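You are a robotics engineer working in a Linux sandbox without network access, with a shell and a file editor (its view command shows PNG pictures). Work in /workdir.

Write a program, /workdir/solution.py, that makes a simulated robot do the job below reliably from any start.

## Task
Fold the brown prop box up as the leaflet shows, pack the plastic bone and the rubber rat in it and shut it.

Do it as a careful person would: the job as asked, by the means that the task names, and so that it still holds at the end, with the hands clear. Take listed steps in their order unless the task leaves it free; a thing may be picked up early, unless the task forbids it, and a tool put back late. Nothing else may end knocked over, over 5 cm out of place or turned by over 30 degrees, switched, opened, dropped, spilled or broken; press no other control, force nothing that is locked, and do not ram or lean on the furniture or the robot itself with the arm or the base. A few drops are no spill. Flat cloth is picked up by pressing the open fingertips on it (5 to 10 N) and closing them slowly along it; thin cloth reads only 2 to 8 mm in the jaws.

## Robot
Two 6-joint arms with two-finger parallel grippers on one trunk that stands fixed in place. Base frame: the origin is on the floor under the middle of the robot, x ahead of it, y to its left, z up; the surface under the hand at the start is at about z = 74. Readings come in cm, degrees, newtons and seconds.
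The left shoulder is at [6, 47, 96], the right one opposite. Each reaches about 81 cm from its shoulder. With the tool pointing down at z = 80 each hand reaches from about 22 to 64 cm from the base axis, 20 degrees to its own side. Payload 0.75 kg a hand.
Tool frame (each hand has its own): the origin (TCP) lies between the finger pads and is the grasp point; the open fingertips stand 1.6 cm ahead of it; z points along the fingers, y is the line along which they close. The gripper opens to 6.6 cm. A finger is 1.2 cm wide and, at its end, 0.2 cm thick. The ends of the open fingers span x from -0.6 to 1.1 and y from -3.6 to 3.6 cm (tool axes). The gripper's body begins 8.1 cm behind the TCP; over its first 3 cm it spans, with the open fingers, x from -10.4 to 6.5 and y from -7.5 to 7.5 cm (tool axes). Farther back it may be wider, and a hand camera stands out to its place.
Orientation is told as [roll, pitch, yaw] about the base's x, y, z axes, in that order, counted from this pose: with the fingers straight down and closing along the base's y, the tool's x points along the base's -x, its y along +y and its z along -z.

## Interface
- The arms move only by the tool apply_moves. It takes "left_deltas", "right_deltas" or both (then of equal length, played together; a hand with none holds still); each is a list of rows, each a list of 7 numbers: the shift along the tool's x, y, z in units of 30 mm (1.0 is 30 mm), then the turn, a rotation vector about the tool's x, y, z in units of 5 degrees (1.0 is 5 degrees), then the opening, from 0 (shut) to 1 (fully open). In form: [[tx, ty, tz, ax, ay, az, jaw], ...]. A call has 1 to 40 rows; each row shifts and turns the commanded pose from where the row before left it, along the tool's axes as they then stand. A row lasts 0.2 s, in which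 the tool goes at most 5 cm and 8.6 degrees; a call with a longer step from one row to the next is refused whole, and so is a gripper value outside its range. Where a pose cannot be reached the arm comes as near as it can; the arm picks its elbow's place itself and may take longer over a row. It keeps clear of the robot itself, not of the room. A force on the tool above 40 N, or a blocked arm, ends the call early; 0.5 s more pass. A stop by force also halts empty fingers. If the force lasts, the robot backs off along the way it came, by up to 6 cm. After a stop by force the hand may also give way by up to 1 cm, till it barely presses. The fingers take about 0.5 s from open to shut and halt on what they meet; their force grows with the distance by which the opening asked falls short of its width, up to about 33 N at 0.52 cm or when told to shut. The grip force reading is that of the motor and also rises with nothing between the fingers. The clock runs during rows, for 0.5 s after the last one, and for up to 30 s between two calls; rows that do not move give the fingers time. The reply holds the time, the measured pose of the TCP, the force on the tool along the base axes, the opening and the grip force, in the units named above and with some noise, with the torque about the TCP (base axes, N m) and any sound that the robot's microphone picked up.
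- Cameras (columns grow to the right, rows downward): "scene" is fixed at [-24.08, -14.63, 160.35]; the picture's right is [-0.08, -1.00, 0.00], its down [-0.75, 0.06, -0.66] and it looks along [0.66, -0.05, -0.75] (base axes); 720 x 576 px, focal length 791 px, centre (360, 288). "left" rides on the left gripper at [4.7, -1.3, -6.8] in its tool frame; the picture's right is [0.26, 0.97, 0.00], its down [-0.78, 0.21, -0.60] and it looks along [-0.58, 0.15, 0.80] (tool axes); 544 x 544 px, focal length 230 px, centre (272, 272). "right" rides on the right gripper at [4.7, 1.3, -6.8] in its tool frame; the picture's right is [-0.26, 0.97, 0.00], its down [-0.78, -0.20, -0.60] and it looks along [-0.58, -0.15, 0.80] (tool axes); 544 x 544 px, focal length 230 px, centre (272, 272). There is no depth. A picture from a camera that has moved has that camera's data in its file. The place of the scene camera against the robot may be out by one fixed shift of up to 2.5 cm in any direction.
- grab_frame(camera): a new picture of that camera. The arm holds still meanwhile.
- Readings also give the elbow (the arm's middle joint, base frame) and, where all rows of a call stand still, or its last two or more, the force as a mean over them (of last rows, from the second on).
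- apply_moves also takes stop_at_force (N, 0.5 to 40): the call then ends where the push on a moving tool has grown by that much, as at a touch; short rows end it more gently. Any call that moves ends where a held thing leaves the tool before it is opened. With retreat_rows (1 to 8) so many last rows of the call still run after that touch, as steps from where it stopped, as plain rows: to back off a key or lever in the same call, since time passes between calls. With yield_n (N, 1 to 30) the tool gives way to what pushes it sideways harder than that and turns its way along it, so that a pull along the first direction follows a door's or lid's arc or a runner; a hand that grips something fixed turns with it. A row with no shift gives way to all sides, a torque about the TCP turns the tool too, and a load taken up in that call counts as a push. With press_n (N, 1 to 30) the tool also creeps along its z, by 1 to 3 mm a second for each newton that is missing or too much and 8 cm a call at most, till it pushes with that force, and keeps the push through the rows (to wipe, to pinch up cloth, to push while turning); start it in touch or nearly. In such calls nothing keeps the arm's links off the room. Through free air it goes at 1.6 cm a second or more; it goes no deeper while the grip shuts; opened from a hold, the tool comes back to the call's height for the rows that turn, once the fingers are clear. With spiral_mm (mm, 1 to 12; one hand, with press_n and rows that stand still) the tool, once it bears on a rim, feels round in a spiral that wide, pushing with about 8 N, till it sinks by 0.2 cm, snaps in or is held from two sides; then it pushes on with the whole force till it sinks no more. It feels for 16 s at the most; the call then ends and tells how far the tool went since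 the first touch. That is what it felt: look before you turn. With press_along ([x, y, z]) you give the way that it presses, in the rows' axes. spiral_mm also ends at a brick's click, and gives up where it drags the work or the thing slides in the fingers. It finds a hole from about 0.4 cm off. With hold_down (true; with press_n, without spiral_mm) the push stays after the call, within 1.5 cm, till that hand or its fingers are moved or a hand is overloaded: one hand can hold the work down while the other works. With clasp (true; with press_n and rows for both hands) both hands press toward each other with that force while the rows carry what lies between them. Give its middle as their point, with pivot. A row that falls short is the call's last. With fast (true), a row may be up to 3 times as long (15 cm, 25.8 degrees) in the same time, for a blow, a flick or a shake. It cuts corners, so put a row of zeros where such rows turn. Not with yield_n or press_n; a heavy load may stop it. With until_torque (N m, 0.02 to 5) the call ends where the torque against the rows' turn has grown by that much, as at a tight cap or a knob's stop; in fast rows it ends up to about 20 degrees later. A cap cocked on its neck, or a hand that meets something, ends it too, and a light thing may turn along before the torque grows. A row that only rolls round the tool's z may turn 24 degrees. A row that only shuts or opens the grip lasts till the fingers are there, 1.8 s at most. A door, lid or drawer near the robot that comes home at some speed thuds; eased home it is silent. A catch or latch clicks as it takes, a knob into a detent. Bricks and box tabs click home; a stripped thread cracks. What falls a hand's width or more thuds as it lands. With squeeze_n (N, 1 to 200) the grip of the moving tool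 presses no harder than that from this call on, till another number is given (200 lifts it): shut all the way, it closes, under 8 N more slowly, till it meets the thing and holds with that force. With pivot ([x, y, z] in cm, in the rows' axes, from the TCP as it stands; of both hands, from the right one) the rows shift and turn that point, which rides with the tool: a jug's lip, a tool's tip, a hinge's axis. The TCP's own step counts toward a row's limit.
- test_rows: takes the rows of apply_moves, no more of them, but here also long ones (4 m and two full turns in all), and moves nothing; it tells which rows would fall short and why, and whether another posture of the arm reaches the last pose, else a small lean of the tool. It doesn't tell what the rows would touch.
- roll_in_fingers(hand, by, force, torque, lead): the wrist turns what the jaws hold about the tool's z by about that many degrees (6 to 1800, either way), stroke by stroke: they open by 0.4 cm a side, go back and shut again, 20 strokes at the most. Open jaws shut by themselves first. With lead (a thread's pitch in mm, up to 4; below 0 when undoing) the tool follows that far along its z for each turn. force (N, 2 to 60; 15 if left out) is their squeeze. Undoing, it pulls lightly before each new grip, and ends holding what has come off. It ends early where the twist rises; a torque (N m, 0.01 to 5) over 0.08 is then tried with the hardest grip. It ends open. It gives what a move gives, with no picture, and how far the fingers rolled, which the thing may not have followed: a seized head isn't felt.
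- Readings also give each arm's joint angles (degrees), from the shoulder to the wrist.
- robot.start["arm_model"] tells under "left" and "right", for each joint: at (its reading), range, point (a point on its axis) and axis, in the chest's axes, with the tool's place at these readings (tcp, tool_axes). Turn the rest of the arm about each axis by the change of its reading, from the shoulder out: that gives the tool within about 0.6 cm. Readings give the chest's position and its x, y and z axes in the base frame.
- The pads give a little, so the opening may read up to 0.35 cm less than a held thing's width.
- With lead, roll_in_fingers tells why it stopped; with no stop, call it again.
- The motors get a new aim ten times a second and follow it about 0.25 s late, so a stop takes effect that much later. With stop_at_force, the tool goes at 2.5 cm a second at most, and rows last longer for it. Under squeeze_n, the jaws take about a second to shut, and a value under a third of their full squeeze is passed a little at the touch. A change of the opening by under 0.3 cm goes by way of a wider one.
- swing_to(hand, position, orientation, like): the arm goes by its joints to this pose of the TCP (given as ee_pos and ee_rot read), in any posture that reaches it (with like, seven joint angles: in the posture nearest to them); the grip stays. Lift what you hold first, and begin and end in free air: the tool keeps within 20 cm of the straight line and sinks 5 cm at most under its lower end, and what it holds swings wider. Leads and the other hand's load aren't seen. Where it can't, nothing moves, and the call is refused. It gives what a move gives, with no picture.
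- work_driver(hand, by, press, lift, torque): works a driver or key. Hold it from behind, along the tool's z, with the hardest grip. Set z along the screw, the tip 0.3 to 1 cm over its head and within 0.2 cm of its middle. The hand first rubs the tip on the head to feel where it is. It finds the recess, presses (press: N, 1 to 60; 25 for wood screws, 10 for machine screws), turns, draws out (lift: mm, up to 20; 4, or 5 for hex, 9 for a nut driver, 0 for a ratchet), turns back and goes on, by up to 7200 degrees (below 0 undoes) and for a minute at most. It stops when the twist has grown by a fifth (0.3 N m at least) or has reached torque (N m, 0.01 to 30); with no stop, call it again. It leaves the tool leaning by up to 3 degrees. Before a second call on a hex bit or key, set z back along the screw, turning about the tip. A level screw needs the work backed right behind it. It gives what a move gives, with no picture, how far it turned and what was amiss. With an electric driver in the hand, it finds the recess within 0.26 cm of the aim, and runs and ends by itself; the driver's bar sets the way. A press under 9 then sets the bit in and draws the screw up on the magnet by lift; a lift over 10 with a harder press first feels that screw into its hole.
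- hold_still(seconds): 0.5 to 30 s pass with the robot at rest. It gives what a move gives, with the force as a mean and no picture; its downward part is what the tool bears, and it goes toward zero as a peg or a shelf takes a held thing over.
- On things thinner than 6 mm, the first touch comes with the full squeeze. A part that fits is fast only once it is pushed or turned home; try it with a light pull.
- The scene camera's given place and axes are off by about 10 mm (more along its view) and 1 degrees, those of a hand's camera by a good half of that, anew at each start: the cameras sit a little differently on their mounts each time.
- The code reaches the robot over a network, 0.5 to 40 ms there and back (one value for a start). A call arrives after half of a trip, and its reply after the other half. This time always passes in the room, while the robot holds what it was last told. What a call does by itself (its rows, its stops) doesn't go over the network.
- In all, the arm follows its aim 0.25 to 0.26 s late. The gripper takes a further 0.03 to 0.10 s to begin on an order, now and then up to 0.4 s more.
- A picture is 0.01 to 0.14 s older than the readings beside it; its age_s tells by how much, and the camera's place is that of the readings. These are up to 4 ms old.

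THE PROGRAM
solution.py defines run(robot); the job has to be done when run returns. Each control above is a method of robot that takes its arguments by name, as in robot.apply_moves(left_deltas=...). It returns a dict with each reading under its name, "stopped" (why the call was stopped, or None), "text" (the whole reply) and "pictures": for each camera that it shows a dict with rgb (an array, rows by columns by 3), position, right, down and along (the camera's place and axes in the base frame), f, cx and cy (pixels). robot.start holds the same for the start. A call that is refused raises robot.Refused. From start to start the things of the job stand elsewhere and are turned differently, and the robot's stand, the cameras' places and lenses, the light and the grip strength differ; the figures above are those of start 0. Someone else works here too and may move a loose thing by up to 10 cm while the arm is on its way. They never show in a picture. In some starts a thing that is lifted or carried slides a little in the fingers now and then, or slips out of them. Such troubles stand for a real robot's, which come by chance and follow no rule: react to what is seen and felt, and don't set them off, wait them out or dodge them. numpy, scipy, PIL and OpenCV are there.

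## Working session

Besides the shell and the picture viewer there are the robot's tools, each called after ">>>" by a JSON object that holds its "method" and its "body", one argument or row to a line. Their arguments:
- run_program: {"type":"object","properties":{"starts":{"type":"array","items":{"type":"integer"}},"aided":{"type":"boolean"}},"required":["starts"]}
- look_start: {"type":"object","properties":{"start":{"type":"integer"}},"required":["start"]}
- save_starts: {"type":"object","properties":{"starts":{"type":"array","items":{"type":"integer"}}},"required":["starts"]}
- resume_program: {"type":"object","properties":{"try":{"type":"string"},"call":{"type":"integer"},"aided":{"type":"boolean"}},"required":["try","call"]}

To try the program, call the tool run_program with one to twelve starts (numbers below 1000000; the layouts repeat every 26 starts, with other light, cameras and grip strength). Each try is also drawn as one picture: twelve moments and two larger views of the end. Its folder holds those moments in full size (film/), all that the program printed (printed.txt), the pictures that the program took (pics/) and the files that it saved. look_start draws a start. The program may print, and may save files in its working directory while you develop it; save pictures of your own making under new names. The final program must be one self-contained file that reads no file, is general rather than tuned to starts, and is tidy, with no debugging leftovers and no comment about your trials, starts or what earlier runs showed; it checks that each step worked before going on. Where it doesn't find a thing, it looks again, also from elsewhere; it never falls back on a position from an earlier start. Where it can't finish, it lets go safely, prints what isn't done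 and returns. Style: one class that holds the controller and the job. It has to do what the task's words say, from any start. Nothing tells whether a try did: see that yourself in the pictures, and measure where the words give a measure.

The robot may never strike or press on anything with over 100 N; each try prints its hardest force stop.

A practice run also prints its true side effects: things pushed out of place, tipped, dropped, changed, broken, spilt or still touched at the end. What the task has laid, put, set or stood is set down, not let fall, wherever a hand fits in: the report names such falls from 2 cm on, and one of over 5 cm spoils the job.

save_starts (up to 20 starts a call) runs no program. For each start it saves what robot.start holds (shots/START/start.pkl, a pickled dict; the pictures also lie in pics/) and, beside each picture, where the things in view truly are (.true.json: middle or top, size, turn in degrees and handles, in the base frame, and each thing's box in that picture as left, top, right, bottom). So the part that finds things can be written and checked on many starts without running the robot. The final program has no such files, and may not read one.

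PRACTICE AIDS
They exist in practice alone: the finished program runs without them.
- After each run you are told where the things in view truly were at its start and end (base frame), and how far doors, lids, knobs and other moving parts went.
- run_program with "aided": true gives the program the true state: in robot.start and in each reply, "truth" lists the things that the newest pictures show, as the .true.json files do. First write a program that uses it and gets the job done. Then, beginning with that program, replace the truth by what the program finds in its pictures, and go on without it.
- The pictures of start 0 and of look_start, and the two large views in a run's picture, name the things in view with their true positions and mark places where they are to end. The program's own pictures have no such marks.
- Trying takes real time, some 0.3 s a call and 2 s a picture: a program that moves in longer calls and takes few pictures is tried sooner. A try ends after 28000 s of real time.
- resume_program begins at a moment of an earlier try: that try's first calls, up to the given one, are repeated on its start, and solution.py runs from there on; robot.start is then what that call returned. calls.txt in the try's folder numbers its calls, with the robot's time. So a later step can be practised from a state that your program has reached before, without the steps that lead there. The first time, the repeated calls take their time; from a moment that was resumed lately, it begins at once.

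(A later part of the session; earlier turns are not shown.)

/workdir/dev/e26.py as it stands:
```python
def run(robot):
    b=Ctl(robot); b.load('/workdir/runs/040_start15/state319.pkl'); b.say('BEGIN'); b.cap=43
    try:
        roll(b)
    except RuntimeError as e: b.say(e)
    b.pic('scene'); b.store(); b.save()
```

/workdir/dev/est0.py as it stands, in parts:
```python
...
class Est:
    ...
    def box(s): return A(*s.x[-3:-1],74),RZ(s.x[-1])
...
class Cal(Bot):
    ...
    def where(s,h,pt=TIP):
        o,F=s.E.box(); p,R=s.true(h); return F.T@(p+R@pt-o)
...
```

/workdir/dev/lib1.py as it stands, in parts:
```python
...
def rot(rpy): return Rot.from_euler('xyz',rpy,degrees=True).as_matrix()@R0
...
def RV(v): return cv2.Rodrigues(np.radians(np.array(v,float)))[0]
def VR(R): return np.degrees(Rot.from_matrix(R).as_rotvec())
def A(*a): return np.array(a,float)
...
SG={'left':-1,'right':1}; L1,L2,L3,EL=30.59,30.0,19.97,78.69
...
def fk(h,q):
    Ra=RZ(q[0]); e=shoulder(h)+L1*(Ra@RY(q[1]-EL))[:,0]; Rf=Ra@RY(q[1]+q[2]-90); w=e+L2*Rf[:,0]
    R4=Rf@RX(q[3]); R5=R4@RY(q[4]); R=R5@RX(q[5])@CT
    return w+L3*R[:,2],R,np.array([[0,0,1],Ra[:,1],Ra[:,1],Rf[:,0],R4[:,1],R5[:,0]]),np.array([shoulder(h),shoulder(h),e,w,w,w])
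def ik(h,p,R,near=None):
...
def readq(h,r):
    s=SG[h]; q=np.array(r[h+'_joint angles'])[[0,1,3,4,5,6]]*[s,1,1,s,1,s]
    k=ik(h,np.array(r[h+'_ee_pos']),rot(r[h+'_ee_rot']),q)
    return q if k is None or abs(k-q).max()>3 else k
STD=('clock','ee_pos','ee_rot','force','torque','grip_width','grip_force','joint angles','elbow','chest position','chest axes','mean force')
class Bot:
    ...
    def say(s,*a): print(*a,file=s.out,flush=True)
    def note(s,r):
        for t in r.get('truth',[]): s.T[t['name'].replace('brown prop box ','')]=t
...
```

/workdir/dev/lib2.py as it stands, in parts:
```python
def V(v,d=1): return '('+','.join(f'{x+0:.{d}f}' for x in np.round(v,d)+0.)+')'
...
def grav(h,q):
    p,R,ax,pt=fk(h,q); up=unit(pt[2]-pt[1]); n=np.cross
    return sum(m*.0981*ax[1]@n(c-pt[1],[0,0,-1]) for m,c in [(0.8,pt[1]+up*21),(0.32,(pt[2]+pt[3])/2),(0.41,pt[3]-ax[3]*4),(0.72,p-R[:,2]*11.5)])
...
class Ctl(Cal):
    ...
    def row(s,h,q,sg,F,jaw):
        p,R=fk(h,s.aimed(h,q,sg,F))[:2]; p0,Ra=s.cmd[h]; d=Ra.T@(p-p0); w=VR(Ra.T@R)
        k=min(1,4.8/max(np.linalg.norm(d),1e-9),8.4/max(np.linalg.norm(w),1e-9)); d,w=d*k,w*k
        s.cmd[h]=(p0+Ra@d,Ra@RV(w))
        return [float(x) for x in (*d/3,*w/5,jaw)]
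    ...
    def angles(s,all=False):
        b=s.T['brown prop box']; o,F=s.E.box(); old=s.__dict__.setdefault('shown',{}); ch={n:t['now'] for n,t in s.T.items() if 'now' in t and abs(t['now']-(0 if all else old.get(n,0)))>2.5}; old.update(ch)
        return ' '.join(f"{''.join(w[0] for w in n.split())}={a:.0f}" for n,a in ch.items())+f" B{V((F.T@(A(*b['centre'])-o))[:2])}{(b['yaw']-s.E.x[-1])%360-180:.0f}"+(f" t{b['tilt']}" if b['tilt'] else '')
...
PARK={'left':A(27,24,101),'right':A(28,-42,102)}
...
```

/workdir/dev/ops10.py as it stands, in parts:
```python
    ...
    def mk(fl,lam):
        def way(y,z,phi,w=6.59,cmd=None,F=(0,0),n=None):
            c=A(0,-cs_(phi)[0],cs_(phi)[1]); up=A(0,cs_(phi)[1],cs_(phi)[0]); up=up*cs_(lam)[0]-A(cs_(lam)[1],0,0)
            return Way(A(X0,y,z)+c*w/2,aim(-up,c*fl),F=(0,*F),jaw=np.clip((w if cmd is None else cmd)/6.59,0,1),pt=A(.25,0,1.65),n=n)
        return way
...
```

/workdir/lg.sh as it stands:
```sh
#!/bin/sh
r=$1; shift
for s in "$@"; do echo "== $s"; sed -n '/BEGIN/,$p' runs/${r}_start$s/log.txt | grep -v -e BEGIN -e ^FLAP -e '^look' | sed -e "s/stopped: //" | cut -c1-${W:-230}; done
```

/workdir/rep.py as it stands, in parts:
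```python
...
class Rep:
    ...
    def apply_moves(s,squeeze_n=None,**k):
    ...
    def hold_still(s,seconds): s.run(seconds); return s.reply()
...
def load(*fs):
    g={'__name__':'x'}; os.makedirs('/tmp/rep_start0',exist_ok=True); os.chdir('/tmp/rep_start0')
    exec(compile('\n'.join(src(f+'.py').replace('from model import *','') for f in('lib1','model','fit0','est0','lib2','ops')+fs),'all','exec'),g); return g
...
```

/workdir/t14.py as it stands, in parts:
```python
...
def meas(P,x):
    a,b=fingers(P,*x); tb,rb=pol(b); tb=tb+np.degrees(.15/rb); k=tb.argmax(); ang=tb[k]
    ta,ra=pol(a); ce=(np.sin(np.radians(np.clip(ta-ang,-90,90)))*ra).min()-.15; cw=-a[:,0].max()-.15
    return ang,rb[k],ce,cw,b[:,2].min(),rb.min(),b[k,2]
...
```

```bash
cd /workdir; ls runs/041_start15/film; sed -n '329,333p' runs/041_start15/calls.txt | cut -c1-300; python - <<'E'
import pickle,numpy as np
np.set_printoptions(precision=1,suppress=True,linewidth=200)
for run in('040','041'):
  for r in pickle.load(open(f'runs/{run}_start15/rec.pkl','rb')):
    if r['n'] in(322,330,331,332): print(run,r['n'],r['h'],r['qm'],'c-m',r['qc']-r['qm'],r['sg'],r['F'],r['T'])
import cv2,glob
fs=sorted(glob.glob('runs/041_start15/film/*'))
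cv2.imwrite('v/a.png',np.hstack([cv2.imread(f) for f in fs[3:5]]))
E
```

```text
00_953s.png
01_953s.png
02_1002s.png
03_1002s.png
04_1002s.png
05_1002s.png
06_1049s.png
07_1049s.png
08_1049s.png
09_1049s.png
10_1049s.png
11_1049s.png
329 1028.1 s apply_moves
330 1030.4 s apply_moves
331 1031.9 s apply_moves
332 1035.1 s apply_moves
333 1037.2 s apply_moves
040 322 right [ 39.9  34.5 103.2  15.6  32.9 137.3] c-m [ 0.2  3.6  0.9 -0.6  0.2  0.2] [-0.8  1.   0.4  1.  -1.  -1. ] [-2.9, -2.8, 29.9] [0.03, -0.18, 0.05]
040 331 left [-50.1  36.2 101.8 -88.7  20.6  21.3] c-m [-0.7 -1.1 -0.9 -0.9 -0.2  0.7] [-1. -1. -1.  1. -1. -1.] [-2.7, 11.1, -2.2] [0.24, 0.32, -0.04]
040 332 left [-50.5  36.  100.9 -91.4  21.   23.4] c-m [-0.3 -1.2 -0.  -1.1  0.6  0.6] [ 1. -1.  1. -1.  1.  1.] [6.3, -5.5, -7.7] [0.34, -0.23, 0.23]
041 322 right [ 39.9  34.6 103.1  15.6  32.8 137.1] c-m [ 0.2  3.6  1.  -0.6  0.3  0.4] [-0.8  1.   0.4  1.  -1.  -1. ] [2.9, -0.1, 30.4] [-0.08, 0.11, 0.02]
041 330 left [-49.9  36.4 101.8 -89.2  20.6  21.4] c-m [-0.6 -1.1 -0.8 -0.3 -0.3  0.6] [-1. -1. -1.  1. -1. -1.] [-5.2, 14.2, 0.2] [0.34, 0.42, 0.0]
041 331 left [-50.2  36.4 100.2 -86.2  20.4  18.2] c-m [-0.5 -0.1  0.1 -5.9  1.1  5.5] [ 1.  -0.2  1.  -1.   1.   1. ] [2.5, -1.6, 1.8] [0.31, -0.07, 0.03]
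041 332 right [ 39.9  34.  102.2  14.9  33.1 138. ] c-m [ 0.3  4.3  0.9 -0.3  0.7 -0. ] [-0.3  1.  -1.  -1.   1.   1. ] [-2.8, -1.7, 3.9] [0.2, -0.24, -0.08]
```

View /workdir/v/a.png

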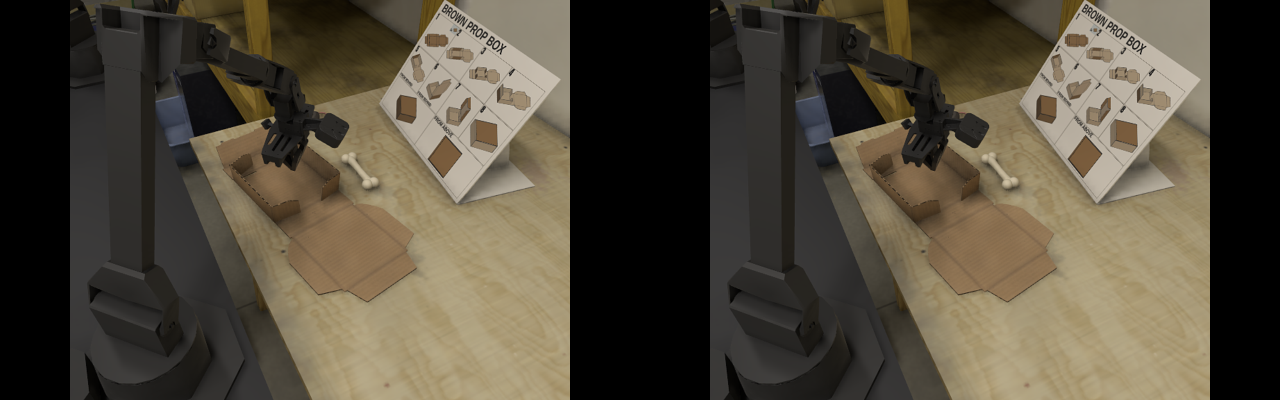

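```bash
cd /workdir; cat > t17.py <<'E'
import numpy as np,itertools,pickle,glob
exec(open('dev/lib1.py').read().split('STD=')[0]); exec('def grav'+open('dev/lib2.py').read().split('def grav')[1].split('class Way')[0])
KJ=A(1.4,4.2,5,.8,1.2,.17); FR=A(.15,1.14,.4,.15,.28,.17)
SS=np.array(list(itertools.product((1,-1),repeat=6)))
def ph(h,q):
    p,R,ax,pt=fk(h,q); g=grav(h,q)-6.5; fr=(FR+[0,.1*g,0,0,0,0])*KJ
    M=np.linalg.inv(np.hstack([np.cross(ax,(p-pt)/100),ax]))[:3]*fr
    return M
for h,q in(('left',[-50.2,36.4,100.2,-86.2,20.4,18.2]),('right',[39.9,34.6,103.1,15.6,32.8,137.1])):
    M=ph(h,A(*q)); print(M.round(1),np.linalg.norm(SS@M.T,axis=1).max())
for f in sorted(glob.glob('runs/0[234]*/rec.pkl')):
    for r in pickle.load(open(f,'rb')):
        if r['stop'] and 'force' in str(r['stop']):
            M=ph(r['h'],r['qm']); print(f[5:16],r['n'],r['h'],r['qm'].round(),round(np.linalg.norm(SS@M.T,axis=1).max()),np.round(np.linalg.norm(r.get('Fd',0))),str(r['stop'])[:40])
E
python t17.py | tail -50
```

```text
[[  0.4   7.4  -6.    0.6   0.4  -0.1]
 [  0.3  -8.9   7.2  -0.5   0.3   0.2]
 [ -0.  -12.2   0.3   0.7   0.   -0.2]] 24.848456631095743
[[ -0.3   8.3  -7.1  -0.    0.7  -0. ]
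 [  0.4   7.   -5.9  -0.1   0.4   0.1]
 [  0.  -12.    0.2  -0.1   0.8   0. ]] 23.82636116396862
020_start15 87 right [ 39.  47.  86.  26.  87. -52.] 27 16.0 stopped in row 6 (right hand): the force
020_start67 68 right [ 46.  38.  98.  22.  72. -42.] 24 0.0 stopped in row 9 (right hand): the force
020_start93 1 left [-43.   1.  93.  -2.  86. -38.] 23 0.0 stopped in row 7 (left hand): the force 
020_start93 2 right [34. 12. 87.  0. 82. 34.] 25 0.0 stopped in row 1 (left hand): the force 
023_start15 16 left [-37.  -3. 103.  -1.  80. -33.] 21 0.0 stopped in row 5 (left hand): the force 
023_start15 18 left [-38.  -3. 102.  -2.  80. -39.] 21 0.0 stopped in row 3 (left hand): the force 
023_start15 20 left [-40.  -2. 101.  -2.  80. -44.] 21 0.0 stopped in row 3 (left hand): the force 
023_start15 22 left [-41.  -1. 100.  -2.  80. -52.] 21 0.0 stopped in row 3 (left hand): the force 
023_start15 24 left [-43.   0.  99.  -2.  77. -58.] 22 0.0 stopped in row 3 (left hand): the force 
023_start15 26 left [-44.   2.  98.  -5.  76. -59.] 22 0.0 stopped in row 3 (left hand): the force 
023_start15 28 left [-46.   6.  93.  -7.  74. -71.] 23 0.0 stopped in row 3 (left hand): the force 
023_start15 30 left [-46.   5.  94.  -8.  73. -68.] 23 0.0 stopped in row 4 (left hand): the force 
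023_start15 32 left [-47.   7.  93.  -9.  72. -66.] 24 0.0 stopped in row 4 (left hand): the force 
028_start15 294 left [-50.  32. 104. -58.  20.  -9.] 24 3.0 stopped in row 6 (left hand): the force 
029_start15 297 left [-51.  32. 103. -65.  20.  -2.] 24 4.0 stopped in row 3 (left hand): the force 
035_start15 345 right [ 63.  39.  95.  81.   7. -86.] 27 46.0 stopped in row 4 (right hand): the force
039_start15 306 left [-41.  17. 120. -56.  32.   1.] 21 0.0 stopped in row 6 (left hand): the force 
039_start15 308 left [-43.  18. 118. -52.  31.  -5.] 21 0.0 stopped in row 4 (left hand): the force 
039_start15 336 right [  50.   34.  103.  -10.   31. -156.] 24 0.0 stopped in row 11 (right hand): the forc
040_start15 349 left [-57.  48.  65.  -5.  50. -65.] 38 6.0 stopped in row 4 (left hand): the force 
040_start15 351 left [-57.  49.  63.  -4.  52. -65.] 39 6.0 stopped in row 5 (left hand): the force 
041_start15 331 left [-50.  36. 100. -86.  20.  18.] 25 2.0 stopped in row 5 (left hand): the force 
041_start15 341 left [-56.  54.  63. -37.  25. -38.] 40 6.0 stopped in row 4 (left hand): the force 
041_start15 345 left [-58.  61.  41. -12.  47. -63.] 67 7.0 stopped in row 4 (left hand): the force 
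```

```bash
cd /workdir; cat > dev/ctl2.py <<'E'
import re
def play(s,seq,learn=.5,tag='',pre=True,retry=2,**kw):
    done=0; note=''
    for attempt in range(retry+1):
        rows={h:[] for h in seq}; idx=[]; states=[]
        def add(sg=None):
            for h in seq: rows[h].append(s.row(h,s.q[h],(sg or s.sg)[h],s.F[h],s.jaw[h]))
            idx.append(i)
        for i in range(done,len(next(iter(seq.values())))):
            new={h:np.clip(s.sg[h]+(seq[h][i][0]-s.q[h])/.03,-1,1) for h in seq}
            if pre and any((abs(new[h]-s.sg[h])*FR).max()>.6 for h in seq): add(new)
            for h in seq: s.q[h],s.F[h],s.jaw[h]=seq[h][i]; s.sg[h]=new[h]
            add()
        add()
        for k in range(0,len(idx),40):
            r=s.r.apply_moves(**{h+'_deltas':rows[h][k:k+40] for h in seq},**kw); s.last=r; s.note(r); s.calls+=1
            if r['stopped']: break
        for h in seq: s.rec.append(dict(h=h,qc=ik(h,*s.cmd[h],s.q[h]),qm=readq(h,r),qd=s.q[h],sg=s.sg[h],F=r[h+'_force'],T=r[h+'_torque'],Fd=s.F[h],stop=r['stopped'],n=s.calls))
        if not r['stopped']: break
        m=re.search(r'row (\d+)',r['stopped']); done=idx[min(len(idx)-1,k+(int(m.group(1))-1 if m else 0))]; note+=f"[stop {done} {r['stopped'][-60:] if 'force on' not in r['stopped'] else ''}]"
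        for h in SG:
            s.cmd[h]=s.meas(h)
            if h in seq: s.q[h]=readq(h,r); s.sg[h]=np.zeros(6); s.F[h]=np.zeros(3)
            elif s.F[h].any():
                s.last=s.r.apply_moves(**{h+'_deltas':[s.row(h,s.q[h],s.sg[h],s.F[h]*t,s.jaw[h]) for t in(.3,.6,.8,1,1)]}); s.calls+=1; note+=f"rehold{s.last[h+'_force'][2]:.0f}"
    extra=[l for l in r['text'].split('\n') if l.split(':')[0].replace('left_','').replace('right_','') not in STD and 'allow a turn' not in l and 'stops so far' not in l and 'stopped' not in l]
    out=''
    for h in seq:
        p,R=s.meas(h); pd,Rd=fk(h,s.q[h])[:2]; o,F=s.E.box()
        e=p+R@s.pt[h]-pd-Rd@s.pt[h]
        out+=f" {h[0]} {V(s.where(h,s.pt[h]))} e{V(F.T@e)} F{V(F.T@r[h+'_force'],0)} w{r[h+'_grip_width']:.1f}"
        if 'out of reach' in r['text']: s.cmd[h]=(p,R); s.q[h]=readq(h,r); s.F[h]=np.zeros(3); s.sg[h]=np.zeros(6)
        elif not r['stopped'] and learn and (learn>.6 or not s.F[h].any()):
            s.cmd[h]=(s.cmd[h][0]+learn*(p-pd),RV(learn*VR(R@Rd.T))@s.cmd[h][1])
    extra=note+' '.join(extra).replace(' hand','').replace('out of reach, approached as far as the arm can','OUT').split('(the readings')[0].split('; the commanded')[0]
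    if tag!='-': s.say(f"#{s.calls} {tag}{out} |",s.angles(),extra[:90])
    elif extra: s.say(f"  !{s.calls}{out}",extra[:90])
    return r
Ctl.play=play
E
cat > m2.sh <<'E'
#!/bin/sh
./mk.sh dev/ctl2.py dev/ops3.py dev/ops4.py dev/ops5.py dev/ops6.py dev/ops7.py dev/ops9.py dev/ops10.py dev/ops12.py dev/ops13.py dev/ops14.py "$@"
E
chmod +x m2.sh; ./m2.sh dev/e26.py; python -c "import solution"
```

```text
(no output)
```

>>> {"method": "resume_program", "body": {
  "try": "040_start15",
  "call": 319,
  "aided": true
}}

```text
start 15: the program ran to its end; ended at 1077 s after 50 calls; force stops 2, the hardest at 40 N; side effects: none; picture: runs/042_start15/film.png
truly, at the start (base frame, cm): brown prop box middle [40.5, -20.6, 74.1], turned 171.0 degrees; plastic bone middle [35.2, 7.5, 75.2], turned -18.0 degrees; brown prop box inside top [40.4, -20.7, 74.3], turned 171.0 degrees; rubber rat middle [54.8, 8.9, 75.3], turned -136.0 degrees; brown prop box right side middle [30.0, -18.8, 74.1], turned to 0.0 degrees (shut 90.0, open 0.0); brown prop box right front ear middle [31.8, -7.7, 74.1], turned to -0.0 degrees (shut 90.0, open 0.0); brown prop box front wall middle [42.3, -9.6, 74.1], turned to -0.0 degrees (shut 90.0, open 0.0); brown prop box wall top middle [42.7, -6.8, 74.1], turned to -0.0 degrees (shut 90.0, open 0.0); brown prop box right back ear middle [28.2, -29.8, 74.1], turned to 0.0 degrees (shut 90.0, open 0.0); brown prop box inner wall middle [43.2, -4.1, 74.1], turned to 0.0 degrees (shut 90.0, open 0.0); brown prop box back wall middle [38.6, -31.5, 74.1], turned to -0.0 degrees (shut 90.0, open 0.0); brown prop box left side middle [50.9, -22.3, 74.1], turned to 0.0 degrees (shut 90.0, open 0.0); brown prop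 box left front ear middle [52.8, -11.2, 74.1], turned to -0.0 degrees (shut 90.0, open 0.0); brown prop box left back ear middle [49.1, -33.2, 74.1], turned to 0.0 degrees (shut 90.0, open 0.0); brown prop box right lid wing middle [27.4, -40.8, 74.1], turned to 0.0 degrees (shut 90.0, open 0.0); brown prop box lid middle [36.9, -42.0, 74.1], turned to 0.0 degrees (shut 90.0, open 0.0)
truly, at the end (base frame, cm): brown prop box middle [39.1, -13.8, 74.1], turned -172.0 degrees; plastic bone middle [54.9, -14.5, 75.2], turned -91.0 degrees; brown prop box inside top [39.1, -14.0, 74.3], turned -172.0 degrees; rubber rat middle [54.8, 8.9, 75.3], turned -136.0 degrees; brown prop box wall top middle [37.5, -2.2, 78.2], turned to 56.4 degrees (shut 90.0, open 0.0); brown prop box front wall middle [37.7, -3.6, 76.0], turned to 49.9 degrees (shut 90.0, open 0.0); brown prop box inner wall middle [37.8, -4.1, 80.2], turned to 32.3 degrees (shut 90.0, open 0.0); brown prop box left front ear middle [43.3, -4.5, 76.8], turned to 83.5 degrees (shut 90.0, open 0.0); brown prop box right front ear middle [32.6, -6.0, 76.8], turned to 84.1 degrees (shut 90.0, open 0.0); brown prop box left side middle [47.3, -12.7, 76.6], turned to 85.5 degrees (shut 90.0, open 0.0); brown prop box right side middle [30.8, -14.9, 76.6], turned to 86.3 degrees (shut 90.0, open 0.0); brown prop box left back ear middle [45.9, -21.9, 76.8], turned to 77.4 degrees (shut 90.0, open 0.0); brown prop box right back ear middle [34.7, -23.4, 76.8], turned to 76.3 degrees (shut 90.0, open 0.0); brown prop box back wall middle [40.5, -24.8, 74.2], turned to 0.0 degrees (shut 90.0, open 0.0); brown prop box right lid wing middle [32.5, -36.9, 74.2], turned to 0.3 degrees (shut 90.0, open 0.0); brown prop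 box lid middle [41.9, -35.3, 74.2], turned to -0.0 degrees (shut 90.0, open 0.0)
truly, parts that move: brown prop box right side turns from 90 (shut) to 0 (open) degrees: 0 at the start, 0 to 91.6 on the way, 86.3 at the end; brown prop box right front ear turns from 90 (shut) to 0 (open) degrees: -0 at the start, -0 to 98.9 on the way, 84.1 at the end; brown prop box front wall turns from 90 (shut) to 0 (open) degrees: -0 at the start, -0.1 to 88.7 on the way, 49.9 at the end; brown prop box wall top turns from 90 (shut) to 0 (open) degrees: -0 at the start, -0 to 98.2 on the way, 56.4 at the end; brown prop box right back ear turns from 90 (shut) to 0 (open) degrees: 0 at the start, 0 to 76.7 on the way, 76.3 at the end; brown prop box inner wall turns from 90 (shut) to 0 (open) degrees: 0 at the start, -4.5 to 59.5 on the way, 32.3 at the end; brown prop box back wall turns from 90 (shut) to 0 (open) degrees: -0 at the start, -2.5 to 0.3 on the way, 0 at the end; brown prop box left side turns from 90 (shut) to 0 (open) degrees: 0 at the start, 0 to 91.2 on the way, 85.5 at the end
```

```bash
cd /workdir; W=150 ./lg.sh 042 15 | tail -n +7
```

```text
    F(-4,14,-4)g33 40.7 47.0 1.2 78.8 82.1 73.9 77.5
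#329 back l (0.2,16.0,3.5) e(0.2,0.3,0.1) F(-5,9,7) w6.6 | fw=19 wt=52 B(-0.1,0.1)1 
#330 f34.9 l (0.2,10.2,5.0) e(0.2,0.2,0.5) F(-2,15,-1) w6.6 | fw=35 B(0.0,0.0)1 
#331 f56 l (0.3,8.4,6.7) e(0.3,-0.3,1.0) F(5,-4,0) w6.6 | rs=80 rfe=83 fw=62 B(0.1,-0.1)0 
#332 f72 l (-0.2,8.1,5.4) e(-0.2,0.2,-0.9) F(2,-1,5) w6.6 | fw=59 B(0.1,-0.1)0 
#333 f82 l (-0.3,7.6,6.1) e(-0.3,0.1,-0.6) F(-4,13,6) w6.6 | rfe=86 fw=74 B(0.1,-0.1)0 
    F(-4,13,6)g1 74.2 52.1 1.2 77.3 79.3 73.9 85.7
#335 vee45 l (-0.3,7.7,7.7) e(-0.3,-0.6,1.4) F(5,-9,-4) w4.1 | fw=78 wt=42 iw=-4 B(0.1,-0.1)0 
    F(5,-9,-4)g6 78.4 42.1 -4.5 77.3 79.3 73.9 86.8
#337 vee70 l (-0.3,6.8,6.9) e(-0.3,-0.9,1.8) F(-7,13,21) w4.3 | rs=84 rfe=99 wt=86 iw=-0 ls=83 B(0.1,-0.1)0 
    F(-7,13,21)g0 79.3 86.2 -0.2 82.9 83.6 73.9 98.9
#341 vee90 l (-0.3,6.5,6.5) e(-0.3,-1.0,2.2) F(-6,13,22) w4.2 | rs=90 rfe=90 wt=98 iw=4 ls=90 B(0.1,-0.1)0 [stop 2 ]rehold27
    F(-6,13,22)g0 76.1 98.2 4.1 90.1 90.1 73.9 90.1
#343 vee105 l (-0.3,6.3,6.3) e(-0.3,-1.0,2.6) F(-8,19,25) w4.2 |  B(0.1,-0.2)0 
    F(-8,19,25)g0 76.3 98.2 4.1 90.1 90.1 73.9 90.0
#347 vee120 l (-0.3,5.9,6.0) e(-0.3,-1.1,3.1) F(-8,17,25) w4.0 | rfe=93 B(0.1,-0.2)0 [stop 2 ]rehold27
    F(-8,17,25)g0 79.7 97.2 4.2 90.1 90.1 73.9 93.2
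#349 vee135 l (-0.3,5.7,5.6) e(-0.3,-1.3,3.5) F(-5,8,27) w3.5 | rfe=96 fw=84 B(0.1,-0.2)0 
    F(-5,8,27)g0 83.7 96.1 5.2 90.6 90.6 73.9 96.2
#351 vee150 l (-0.2,5.7,5.2) e(-0.3,-1.7,3.6) F(-6,12,22) w2.8 | fw=86 wt=96 iw=10 B(0.1,-0.2)0 
    F(-6,12,22)g0 86.4 95.5 10.3 91.2 91.1 73.9 94.6
#353 vee162 l (-0.2,5.8,5.0) e(-0.2,-1.8,3.7) F(-8,17,21) w2.1 | rfe=92 iw=14 B(0.1,-0.2)0 
    F(-8,17,21)g0 86.7 95.2 14.3 91.2 91.1 73.9 91.8
#356 free r (-15.6,-28.9,25.8) e(-0.1,-0.2,-0.3) F(12,1,3) w0.0 | iw=18 B(0.1,-0.2)0 
#357 level l (0.1,10.1,2.6) e(0.1,-0.5,1.1) F(-6,16,8) w2.2 | iw=58 B(0.3,4.7)-1 t65 
    F(-6,16,8)g1 88.6 97.4 57.6 90.1 91.4 73.9 89.6
#359 vee172 l (0.1,10.4,2.5) e(0.1,-0.5,1.3) F(8,-25,-1) w1.6 |  B(0.2,4.9)-1 t66 
    F(8,-25,-1)g1 88.6 97.0 58.1 90.0 91.4 73.9 89.6
#361 vee180 l (0.2,10.6,2.5) e(0.1,-0.6,1.4) F(8,-23,0) w1.0 |  B(0.3,5.0)-2 t66 
    F(8,-23,0)g1 88.6 96.7 59.0 90.0 91.3 73.9 89.6
#363 vee180 l (0.2,10.8,2.5) e(0.2,-0.4,1.3) F(7,-23,0) w0.8 |  B(0.3,5.1)-2 t67 
    F(7,-23,0)g1 88.7 96.7 59.5 90.0 91.3 73.9 89.6
#365 vee180 l (0.2,10.9,2.5) e(0.2,-0.3,1.4) F(2,-7,0) w0.0 |  B(0.3,5.2)-2 t67 
    F(2,-7,0)g25 88.6 96.6 58.9 90.0 91.3 73.9 89.6
#367 open l (0.4,8.2,2.5) e(0.4,-0.2,1.2) F(7,-16,-2) w4.0 | rs=86 rfe=84 fw=50 wt=56 iw=32 ls=86 B(0.1,-8.5)-1 
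    F(7,-16,-2)g0 49.9 56.4 32.3 85.5 86.3 73.9 84.1
rs=86 rfe=84 fw=50 wt=56 rbe=76 iw=32 ls=86 lfe=74 lbe=77 B(0.1,-8.5)-1
```

```bash
cd /workdir; cat > dev/e27.py <<'E'
def run(robot):
    b=Ctl(robot); b.E=Est([40,-10],0); b.say('BEGIN')
    def go(h,qs):
        rows=[]
        for q in qs:
            p,R=fk(h,q)[:2]; p0,Ra=b.cmd[h]; d=Ra.T@(p-p0); w=VR(Ra.T@R); b.cmd[h]=(p,R); rows.append([float(x) for x in (*d/3,*w/5,1)])
        b.last=robot.apply_moves(**{h+'_deltas':rows})
        if b.last['stopped']: b.say(b.last['stopped']); b.cmd[h]=b.meas(h)
        return readq(h,b.last)
    def lin(a,c,n): return [a+(c-a)*(i+1)/n for i in range(n)]
    for h,oth in(('left','right'),('right','left')):
        q=ik(oth,*b.cmd[oth]); q1=ik(oth,PARK[oth],rot([0,0,0])); go(oth,lin(q,q1,30))
        for base in(A(-52,30,101,-60,35,0),A(-52,42,72,-10,60,-50)):
            c=base*([1,1,1,1,1,1] if h=='left' else [-1,1,1,-1,1,-1]); go(h,lin(ik(h,*b.cmd[h]),c,30))
            for j,f in((1,1.2),(2,.4)):
                e=np.eye(6)[j]; s=1; m=go(h,lin(c,c+e*3,12)); c=c+e*3; out=f'{h} g{grav(h,c)-6.5:.1f} j{j} {(c-m)[j]:.2f}'
                for al,n in((1,1),(1,1),(1,4),(1,4),(.7,1),(.7,1)):
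                    s=-s; c2=c+s*e*2*f*al; m2=go(h,lin(c,c2,n)); c=c2; c2=c+s*e*1.2; m3=go(h,lin(c,c2,8)); c=c2
                    out+=f' | {s*al}/{n} jump{(m2-m)[j]*s:.2f} lag{(c-m3)[j]:.2f}'; m=m3
                b.last=robot.hold_still(seconds=8); out+=f' creep{(readq(h,b.last)-m)[j]:.2f}'
                c2=c-e*8; m=go(h,lin(c,c2,3)); c=c2; out+=f' fast{(c-m)[j]:.2f}'; c2=c+e*5; m=go(h,lin(c,c2,2)); c=c2; out+=f' {(c-m)[j]:.2f}'
                b.say(out)
E
./m2.sh dev/e27.py
```

```text
(no output)
```

>>> {"method": "run_program", "body": {
  "starts": [15,27],
  "aided": true
}}

```text
start 15: the program ran to its end; ended at 297 s after 134 calls; force stops 0; side effects: none; picture: runs/043_start15/film.png
truly, at the start (base frame, cm): brown prop box middle [40.5, -20.6, 74.1], turned 171.0 degrees; plastic bone middle [35.2, 7.5, 75.2], turned -18.0 degrees; brown prop box inside top [40.4, -20.7, 74.3], turned 171.0 degrees; rubber rat middle [54.8, 8.9, 75.3], turned -136.0 degrees; brown prop box right side middle [30.0, -18.8, 74.1], turned to 0.0 degrees (shut 90.0, open 0.0); brown prop box right front ear middle [31.8, -7.7, 74.1], turned to -0.0 degrees (shut 90.0, open 0.0); brown prop box front wall middle [42.3, -9.6, 74.1], turned to -0.0 degrees (shut 90.0, open 0.0); brown prop box wall top middle [42.7, -6.8, 74.1], turned to -0.0 degrees (shut 90.0, open 0.0); brown prop box right back ear middle [28.2, -29.8, 74.1], turned to 0.0 degrees (shut 90.0, open 0.0); brown prop box inner wall middle [43.2, -4.1, 74.1], turned to 0.0 degrees (shut 90.0, open 0.0); brown prop box back wall middle [38.6, -31.5, 74.1], turned to -0.0 degrees (shut 90.0, open 0.0); brown prop box left side middle [50.9, -22.3, 74.1], turned to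 0.0 degrees (shut 90.0, open 0.0); brown prop box left front ear middle [52.8, -11.2, 74.1], turned to -0.0 degrees (shut 90.0, open 0.0); brown prop box left back ear middle [49.1, -33.2, 74.1], turned to 0.0 degrees (shut 90.0, open 0.0); brown prop box right lid wing middle [27.4, -40.8, 74.1], turned to 0.0 degrees (shut 90.0, open 0.0); brown prop box lid middle [36.9, -42.0, 74.1], turned to 0.0 degrees (shut 90.0, open 0.0)
truly, at the end (base frame, cm): brown prop box middle [40.5, -20.6, 74.1], turned 171.0 degrees; plastic bone middle [35.2, 7.5, 75.2], turned -18.0 degrees; brown prop box inside top [40.4, -20.7, 74.3], turned 171.0 degrees; rubber rat middle [54.8, 8.9, 75.3], turned -136.0 degrees; brown prop box inner wall middle [43.2, -4.1, 74.1], turned to 0.0 degrees (shut 90.0, open 0.0); brown prop box wall top middle [42.7, -6.8, 74.1], turned to -0.0 degrees (shut 90.0, open 0.0); brown prop box right front ear middle [31.8, -7.7, 74.1], turned to -0.0 degrees (shut 90.0, open 0.0); brown prop box front wall middle [42.3, -9.6, 74.1], turned to -0.0 degrees (shut 90.0, open 0.0); brown prop box left front ear middle [52.8, -11.2, 74.1], turned to -0.0 degrees (shut 90.0, open 0.0); brown prop box right side middle [30.0, -18.8, 74.1], turned to 0.0 degrees (shut 90.0, open 0.0); brown prop box left side middle [50.9, -22.3, 74.1], turned to 0.0 degrees (shut 90.0, open 0.0); brown prop box right back ear middle [28.2, -29.8, 74.1], turned to 0.0 degrees (shut 90.0, open 0.0); brown prop box back wall middle [38.6, -31.5, 74.1], turned to -0.0 degrees (shut 90.0, open 0.0); brown prop box left back ear middle [49.1, -33.2, 74.1], turned to 0.0 degrees (shut 90.0, open 0.0); brown prop box right lid wing middle [27.4, -40.8, 74.1], turned to 0.0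 degrees (shut 90.0, open 0.0); brown prop box lid middle [36.9, -42.0, 74.1], turned to 0.0 degrees (shut 90.0, open 0.0)
truly, parts that move: brown prop box right side turns from 90 (shut) to 0 (open) degrees: 0 at the start, 0 to 0 on the way, 0 at the end; brown prop box right front ear turns from 90 (shut) to 0 (open) degrees: -0 at the start, -0 to -0 on the way, -0 at the end; brown prop box front wall turns from 90 (shut) to 0 (open) degrees: -0 at the start, -0 to -0 on the way, -0 at the end; brown prop box wall top turns from 90 (shut) to 0 (open) degrees: -0 at the start, -0 to -0 on the way, -0 at the end; brown prop box right back ear turns from 90 (shut) to 0 (open) degrees: 0 at the start, 0 to 0 on the way, 0 at the end; brown prop box inner wall turns from 90 (shut) to 0 (open) degrees: 0 at the start, 0 to 0 on the way, 0 at the end; brown prop box back wall turns from 90 (shut) to 0 (open) degrees: -0 at the start, -0 to -0 on the way, -0 at the end; brown prop box left side turns from 90 (shut) to 0 (open) degrees: 0 at the start, 0 to 0 on the way, 0 at the end

start 27: the program ran to its end; ended at 295 s after 134 calls; force stops 0; side effects: none; picture: runs/043_start27/film.png
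truly, at the start (base frame, cm): brown prop box middle [38.3, -3.8, 74.1], turned 178.0 degrees; plastic bone middle [53.4, 24.5, 75.2], turned -149.0 degrees; brown prop box inside top [38.3, -4.0, 74.3], turned 178.0 degrees; rubber rat middle [65.6, 14.7, 75.3], turned 86.0 degrees; brown prop box inner wall middle [38.7, 12.9, 74.1], turned to 0.0 degrees (shut 90.0, open 0.0); brown prop box wall top middle [38.6, 10.1, 74.1], turned to -0.0 degrees (shut 90.0, open 0.0); brown prop box back wall middle [38.0, -14.9, 74.1], turned to -0.0 degrees (shut 90.0, open 0.0); brown prop box right back ear middle [27.4, -14.6, 74.1], turned to 0.0 degrees (shut 90.0, open 0.0); brown prop box front wall middle [38.6, 7.3, 74.1], turned to -0.0 degrees (shut 90.0, open 0.0); brown prop box right side middle [27.7, -3.5, 74.1], turned to 0.0 degrees (shut 90.0, open 0.0); brown prop box right front ear middle [28.0, 7.7, 74.1], turned to -0.0 degrees (shut 90.0, open 0.0); brown prop box left front ear middle [49.2, 7.2, 74.1], turned to -0.0 degrees (shut 90.0, open 0.0); brown prop box lid middle [37.7, -25.5, 74.1], turned to 0.0 degrees (shut 90.0, open 0.0); brown prop box left back ear middle [48.6, -15.1, 74.1], turned to 0.0 degrees (shut 90.0, open 0.0); brown prop box right lid wing middle [28.1, -25.6, 74.1], turned to 0.0 degrees (shut 90.0, open 0.0); brown prop box left side middle [48.9, -4.1, 74.1], turned to 0.0 degrees (shut 90.0, open 0.0)
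truly, at the end (base frame, cm): brown prop box middle [38.3, -3.8, 74.1], turned 178.0 degrees; plastic bone middle [53.4, 24.5, 75.2], turned -149.0 degrees; brown prop box inside top [38.3, -4.0, 74.3], turned 178.0 degrees; rubber rat middle [65.6, 14.7, 75.3], turned 86.0 degrees; brown prop box right side middle [27.7, -3.5, 74.1], turned to 0.0 degrees (shut 90.0, open 0.0); brown prop box front wall middle [38.6, 7.3, 74.1], turned to -0.0 degrees (shut 90.0, open 0.0); brown prop box left side middle [48.9, -4.1, 74.1], turned to 0.0 degrees (shut 90.0, open 0.0); brown prop box back wall middle [38.0, -14.9, 74.1], turned to -0.0 degrees (shut 90.0, open 0.0); brown prop box wall top middle [38.6, 10.1, 74.1], turned to -0.0 degrees (shut 90.0, open 0.0); brown prop box right front ear middle [28.0, 7.7, 74.1], turned to -0.0 degrees (shut 90.0, open 0.0); brown prop box right back ear middle [27.4, -14.6, 74.1], turned to 0.0 degrees (shut 90.0, open 0.0); brown prop box left front ear middle [49.2, 7.2, 74.1], turned to -0.0 degrees (shut 90.0, open 0.0); brown prop box inner wall middle [38.7, 12.9, 74.1], turned to 0.0 degrees (shut 90.0, open 0.0); brown prop box left back ear middle [48.6, -15.1, 74.1], turned to 0.0 degrees (shut 90.0, open 0.0); brown prop box lid middle [37.7, -25.5, 74.1], turned to 0.0 degrees (shut 90.0, open 0.0); brown prop box right lid wing middle [28.1, -25.6, 74.1], turned to 0.0 degrees (shut 90.0, open 0.0)
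truly, parts that move: brown prop box inner wall turns from 90 (shut) to 0 (open) degrees: 0 at the start, 0 to 0 on the way, 0 at the end; brown prop box wall top turns from 90 (shut) to 0 (open) degrees: -0 at the start, -0 to -0 on the way, -0 at the end; brown prop box back wall turns from 90 (shut) to 0 (open) degrees: -0 at the start, -0 to -0 on the way, -0 at the end; brown prop box right back ear turns from 90 (shut) to 0 (open) degrees: 0 at the start, 0 to 0 on the way, 0 at the end; brown prop box front wall turns from 90 (shut) to 0 (open) degrees: -0 at the start, -0 to -0 on the way, -0 at the end; brown prop box right side turns from 90 (shut) to 0 (open) degrees: 0 at the start, 0 to 0 on the way, 0 at the end; brown prop box right front ear turns from 90 (shut) to 0 (open) degrees: -0 at the start, -0 to -0 on the way, -0 at the end; brown prop box left front ear turns from 90 (shut) to 0 (open) degrees: -0 at the start, -0 to -0 on the way, -0 at the end
```

```bash
cd /workdir; W=250 ./lg.sh 043 15 27
```

```text
== 15
left g0.5 j1 0.83 | -1/1 jump-0.11 lag-1.50 | 1/1 jump0.05 lag0.82 | -1/4 jump0.00 lag-1.66 | 1/4 jump0.02 lag0.50 | -0.7/1 jump0.05 lag-1.44 | 0.7/1 jump-0.02 lag0.80 creep0.26 fast-1.62 0.52
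left g0.3 j2 0.11 | -1/1 jump0.04 lag-0.45 | 1/1 jump0.50 lag0.05 | -1/4 jump0.30 lag-0.48 | 1/4 jump0.15 lag0.20 | -0.7/1 jump0.01 lag-0.23 | 0.7/1 jump0.07 lag-0.12 creep0.09 fast-0.09 0.49
left g1.8 j1 0.61 | -1/1 jump0.00 lag-1.99 | 1/1 jump-0.04 lag0.49 | -1/4 jump-0.00 lag-1.87 | 1/4 jump0.11 lag0.59 | -0.7/1 jump-0.00 lag-1.93 | 0.7/1 jump-0.01 lag0.46 creep0.26 fast-2.21 0.34
left g1.6 j2 0.75 | -1/1 jump-0.04 lag-0.07 | 1/1 jump0.29 lag0.73 | -1/4 jump0.53 lag0.39 | 1/4 jump0.76 lag0.48 | -0.7/1 jump-0.06 lag-0.06 | 0.7/1 jump0.21 lag0.43 creep0.23 fast-0.52 0.16
right g0.5 j1 0.53 | -1/1 jump-0.03 lag-1.52 | 1/1 jump0.22 lag0.61 | -1/4 jump0.05 lag-1.64 | 1/4 jump0.15 lag0.70 | -0.7/1 jump-0.05 lag-1.60 | 0.7/1 jump-0.00 lag0.54 creep0.13 fast-1.34 0.67
right g0.3 j2 0.32 | -1/1 jump-0.00 lag-0.41 | 1/1 jump-0.06 lag0.54 | -1/4 jump0.15 lag-0.20 | 1/4 jump0.26 lag0.12 | -0.7/1 jump0.07 lag-0.28 | 0.7/1 jump0.01 lag0.18 creep0.07 fast-0.72 0.02
right g1.8 j1 0.26 | -1/1 jump-0.02 lag-1.86 | 1/1 jump0.00 lag0.31 | -1/4 jump-0.05 lag-2.01 | 1/4 jump0.18 lag0.33 | -0.7/1 jump-0.05 lag-2.10 | 0.7/1 jump-0.15 lag0.35 creep0.16 fast-2.62 -0.09
right g1.6 j2 0.37 | -1/1 jump0.21 lag-0.19 | 1/1 jump0.42 lag0.55 | -1/4 jump0.44 lag-0.08 | 1/4 jump0.52 lag0.76 | -0.7/1 jump-0.05 lag-0.24 | 0.7/1 jump0.28 lag0.47 creep-0.03 fast0.29 0.80
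== 27
left g0.5 j1 0.57 | -1/1 jump0.00 lag-1.76 | 1/1 jump-0.02 lag0.52 | -1/4 jump0.01 lag-1.85 | 1/4 jump-0.21 lag0.59 | -0.7/1 jump0.01 lag-1.69 | 0.7/1 jump-0.02 lag0.54 creep0.14 fast-1.58 0.59
left g0.3 j2 0.07 | -1/1 jump0.07 lag0.06 | 1/1 jump0.45 lag0.66 | -1/4 jump-0.03 lag0.07 | 1/4 jump0.63 lag0.32 | -0.7/1 jump-0.01 lag-0.14 | 0.7/1 jump0.09 lag0.71 creep0.32 fast-0.43 0.58
left g1.8 j1 -0.04 | -1/1 jump-0.02 lag-2.30 | 1/1 jump-0.13 lag0.15 | -1/4 jump0.02 lag-2.32 | 1/4 jump-0.05 lag0.37 | -0.7/1 jump0.00 lag-2.20 | 0.7/1 jump0.00 lag0.24 creep0.50 fast-2.36 0.24
left g1.6 j2 0.40 | -1/1 jump0.05 lag0.19 | 1/1 jump0.29 lag0.43 | -1/4 jump0.64 lag0.45 | 1/4 jump0.38 lag0.79 | -0.7/1 jump0.06 lag-0.19 | 0.7/1 jump-0.03 lag0.64 creep-0.06 fast0.53 0.94
right g0.5 j1 0.72 | -1/1 jump0.03 lag-1.47 | 1/1 jump0.01 lag0.86 | -1/4 jump0.05 lag-1.46 | 1/4 jump0.20 lag0.64 | -0.7/1 jump-0.00 lag-1.46 | 0.7/1 jump0.05 lag0.81 creep0.23 fast-1.90 0.73
right g0.3 j2 0.22 | -1/1 jump0.17 lag-0.45 | 1/1 jump-0.00 lag0.23 | -1/4 jump0.28 lag-0.42 | 1/4 jump0.11 lag0.12 | -0.7/1 jump-0.01 lag-0.44 | 0.7/1 jump-0.05 lag0.19 creep0.22 fast-0.44 0.82
right g1.8 j1 0.49 | -1/1 jump0.01 lag-2.05 | 1/1 jump0.01 lag0.64 | -1/4 jump-0.06 lag-2.02 | 1/4 jump0.01 lag0.69 | -0.7/1 jump-0.05 lag-1.98 | 0.7/1 jump-0.06 lag0.78 creep0.18 fast-1.97 0.47
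right g1.6 j2 0.43 | -1/1 jump0.35 lag0.09 | 1/1 jump0.55 lag0.21 | -1/4 jump0.16 lag-0.11 | 1/4 jump0.26 lag0.63 | -0.7/1 jump-0.04 lag0.43 | 0.7/1 jump0.21 lag0.64 creep0.37 fast-0.28 0.66
```

```bash
cd /workdir; python - <<'E'
import pickle,numpy as np
np.set_printoptions(precision=1,suppress=True,linewidth=200)
for r in pickle.load(open(f'runs/042_start15/rec.pkl','rb')):
    if 325<=r['n']<=341 and r['h']=='left': print(r['n'],r['qd'],'m-d',r['qm']-r['qd'],'c-d',r['qc']-r['qd'],r['sg'],r['Fd'])
E
```

```text
325 [-49.2  34.2 105.5 -53.7  19.2 -10.5] m-d [-0.1  0.2 -0.3 -0.7 -0.4  0.1] c-d [-0.2  0.7 -0.5 -0.1 -0.3  0.2] [-1.  1. -1. -1. -1.  1.] [0. 0. 0.]
326 [-57.1  47.6  62.5   3.   70.4 -69.1] m-d [-0.3 -0.5  0.1  0.2 -0.9 -1. ] c-d [-0.7 -0.3 -0.9 -0.1 -0.3 -0.2] [-1.  1. -1.  1.  1. -1.] [ 0.6 -3.3  5. ]
329 [ -46.    33.6  114.  -105.2   24.6   42.9] m-d [ 0.4 -0.4  0.2  1.2 -0.3 -1. ] c-d [-0.2  0.7 -0.5 -0.2 -0.   0.2] [-1.   1.  -1.  -1.  -0.1  1. ] [0. 0. 0.]
330 [-50.3  37.3 101.8 -90.2  20.5  22.9] m-d [ 0.2 -0.8  0.4  1.2 -0.1 -1.4] c-d [-0.3 -2.  -0.6 -0.  -0.1 -0.2] [-1. -1. -1.  1. -1. -1.] [ 0.2 -1.1  1.6]
331 [-50.8  37.3 100.2 -92.   21.   23.7] m-d [ 0.2 -0.8 -0.3  0.1  0.1  0.6] c-d [-0.1 -1.5  0.2 -0.3  0.4  0.1] [ 1.  -0.6  1.  -1.   1.   1. ] [ 0.3 -1.6  1.1]
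332 [ -50.4   38.1  101.5 -108.6   25.    40. ] m-d [-0.2  0.9  0.1 -0.5 -0.2  0.4] c-d [-0.1  0.5  0.2 -0.3  0.5  0.1] [ 1.  1.  1. -1.  1.  1.] [ 0.4 -1.9  0.6]
333 [ -50.3   38.9  101.6 -114.9   27.5   46. ] m-d [-0.2  0.5  0.1  0.6  0.  -0.4] c-d [-0.4  0.5 -0.6 -0.3  0.4  0.2] [-0.6  1.  -1.  -1.   1.   1. ] [ 0.4 -1.9  0.3]
335 [ -49.7   38.6  103.5 -116.6   28.6   48.5] m-d [-0.5 -1.1 -0.1 -0.8  0.7  0.3] c-d [-0.3 -1.9  0.2 -0.3  0.5  0.1] [ 1. -1.  1. -1.  1.  1.] [ 0.6 -2.9  0. ]
337 [-51.1  39.5  98.7 -98.2  21.7  29.4] m-d [-0.6 -1.4 -0.4 -0.6  0.4 -0.3] c-d [-0.6  0.9 -0.4  0.2 -0.3 -0.2] [-1.  1. -1.  1. -1. -1.] [ 0.6 -2.9 -3. ]
339 [-52.5  40.4  93.  -64.   19.2  -5.3] m-d [-0.3 -2.   0.5 -7.5  0.4  6. ] c-d [-0.6  1.2 -0.3  0.2 -0.1 -0.2] [-1.   1.  -1.   1.  -0.3 -1. ] [ 0.6 -2.9 -5. ]
341 [-52.5  40.4  93.  -64.   19.2  -5.3] m-d [-0.6 -1.8 -0.5 -0.3  0.3 -1. ] c-d [-0.3  1.2 -0.3  0.2 -0.3 -0.2] [ 1.  1. -1.  1. -1. -1.] [ 0.6 -2.9 -5. ]
```

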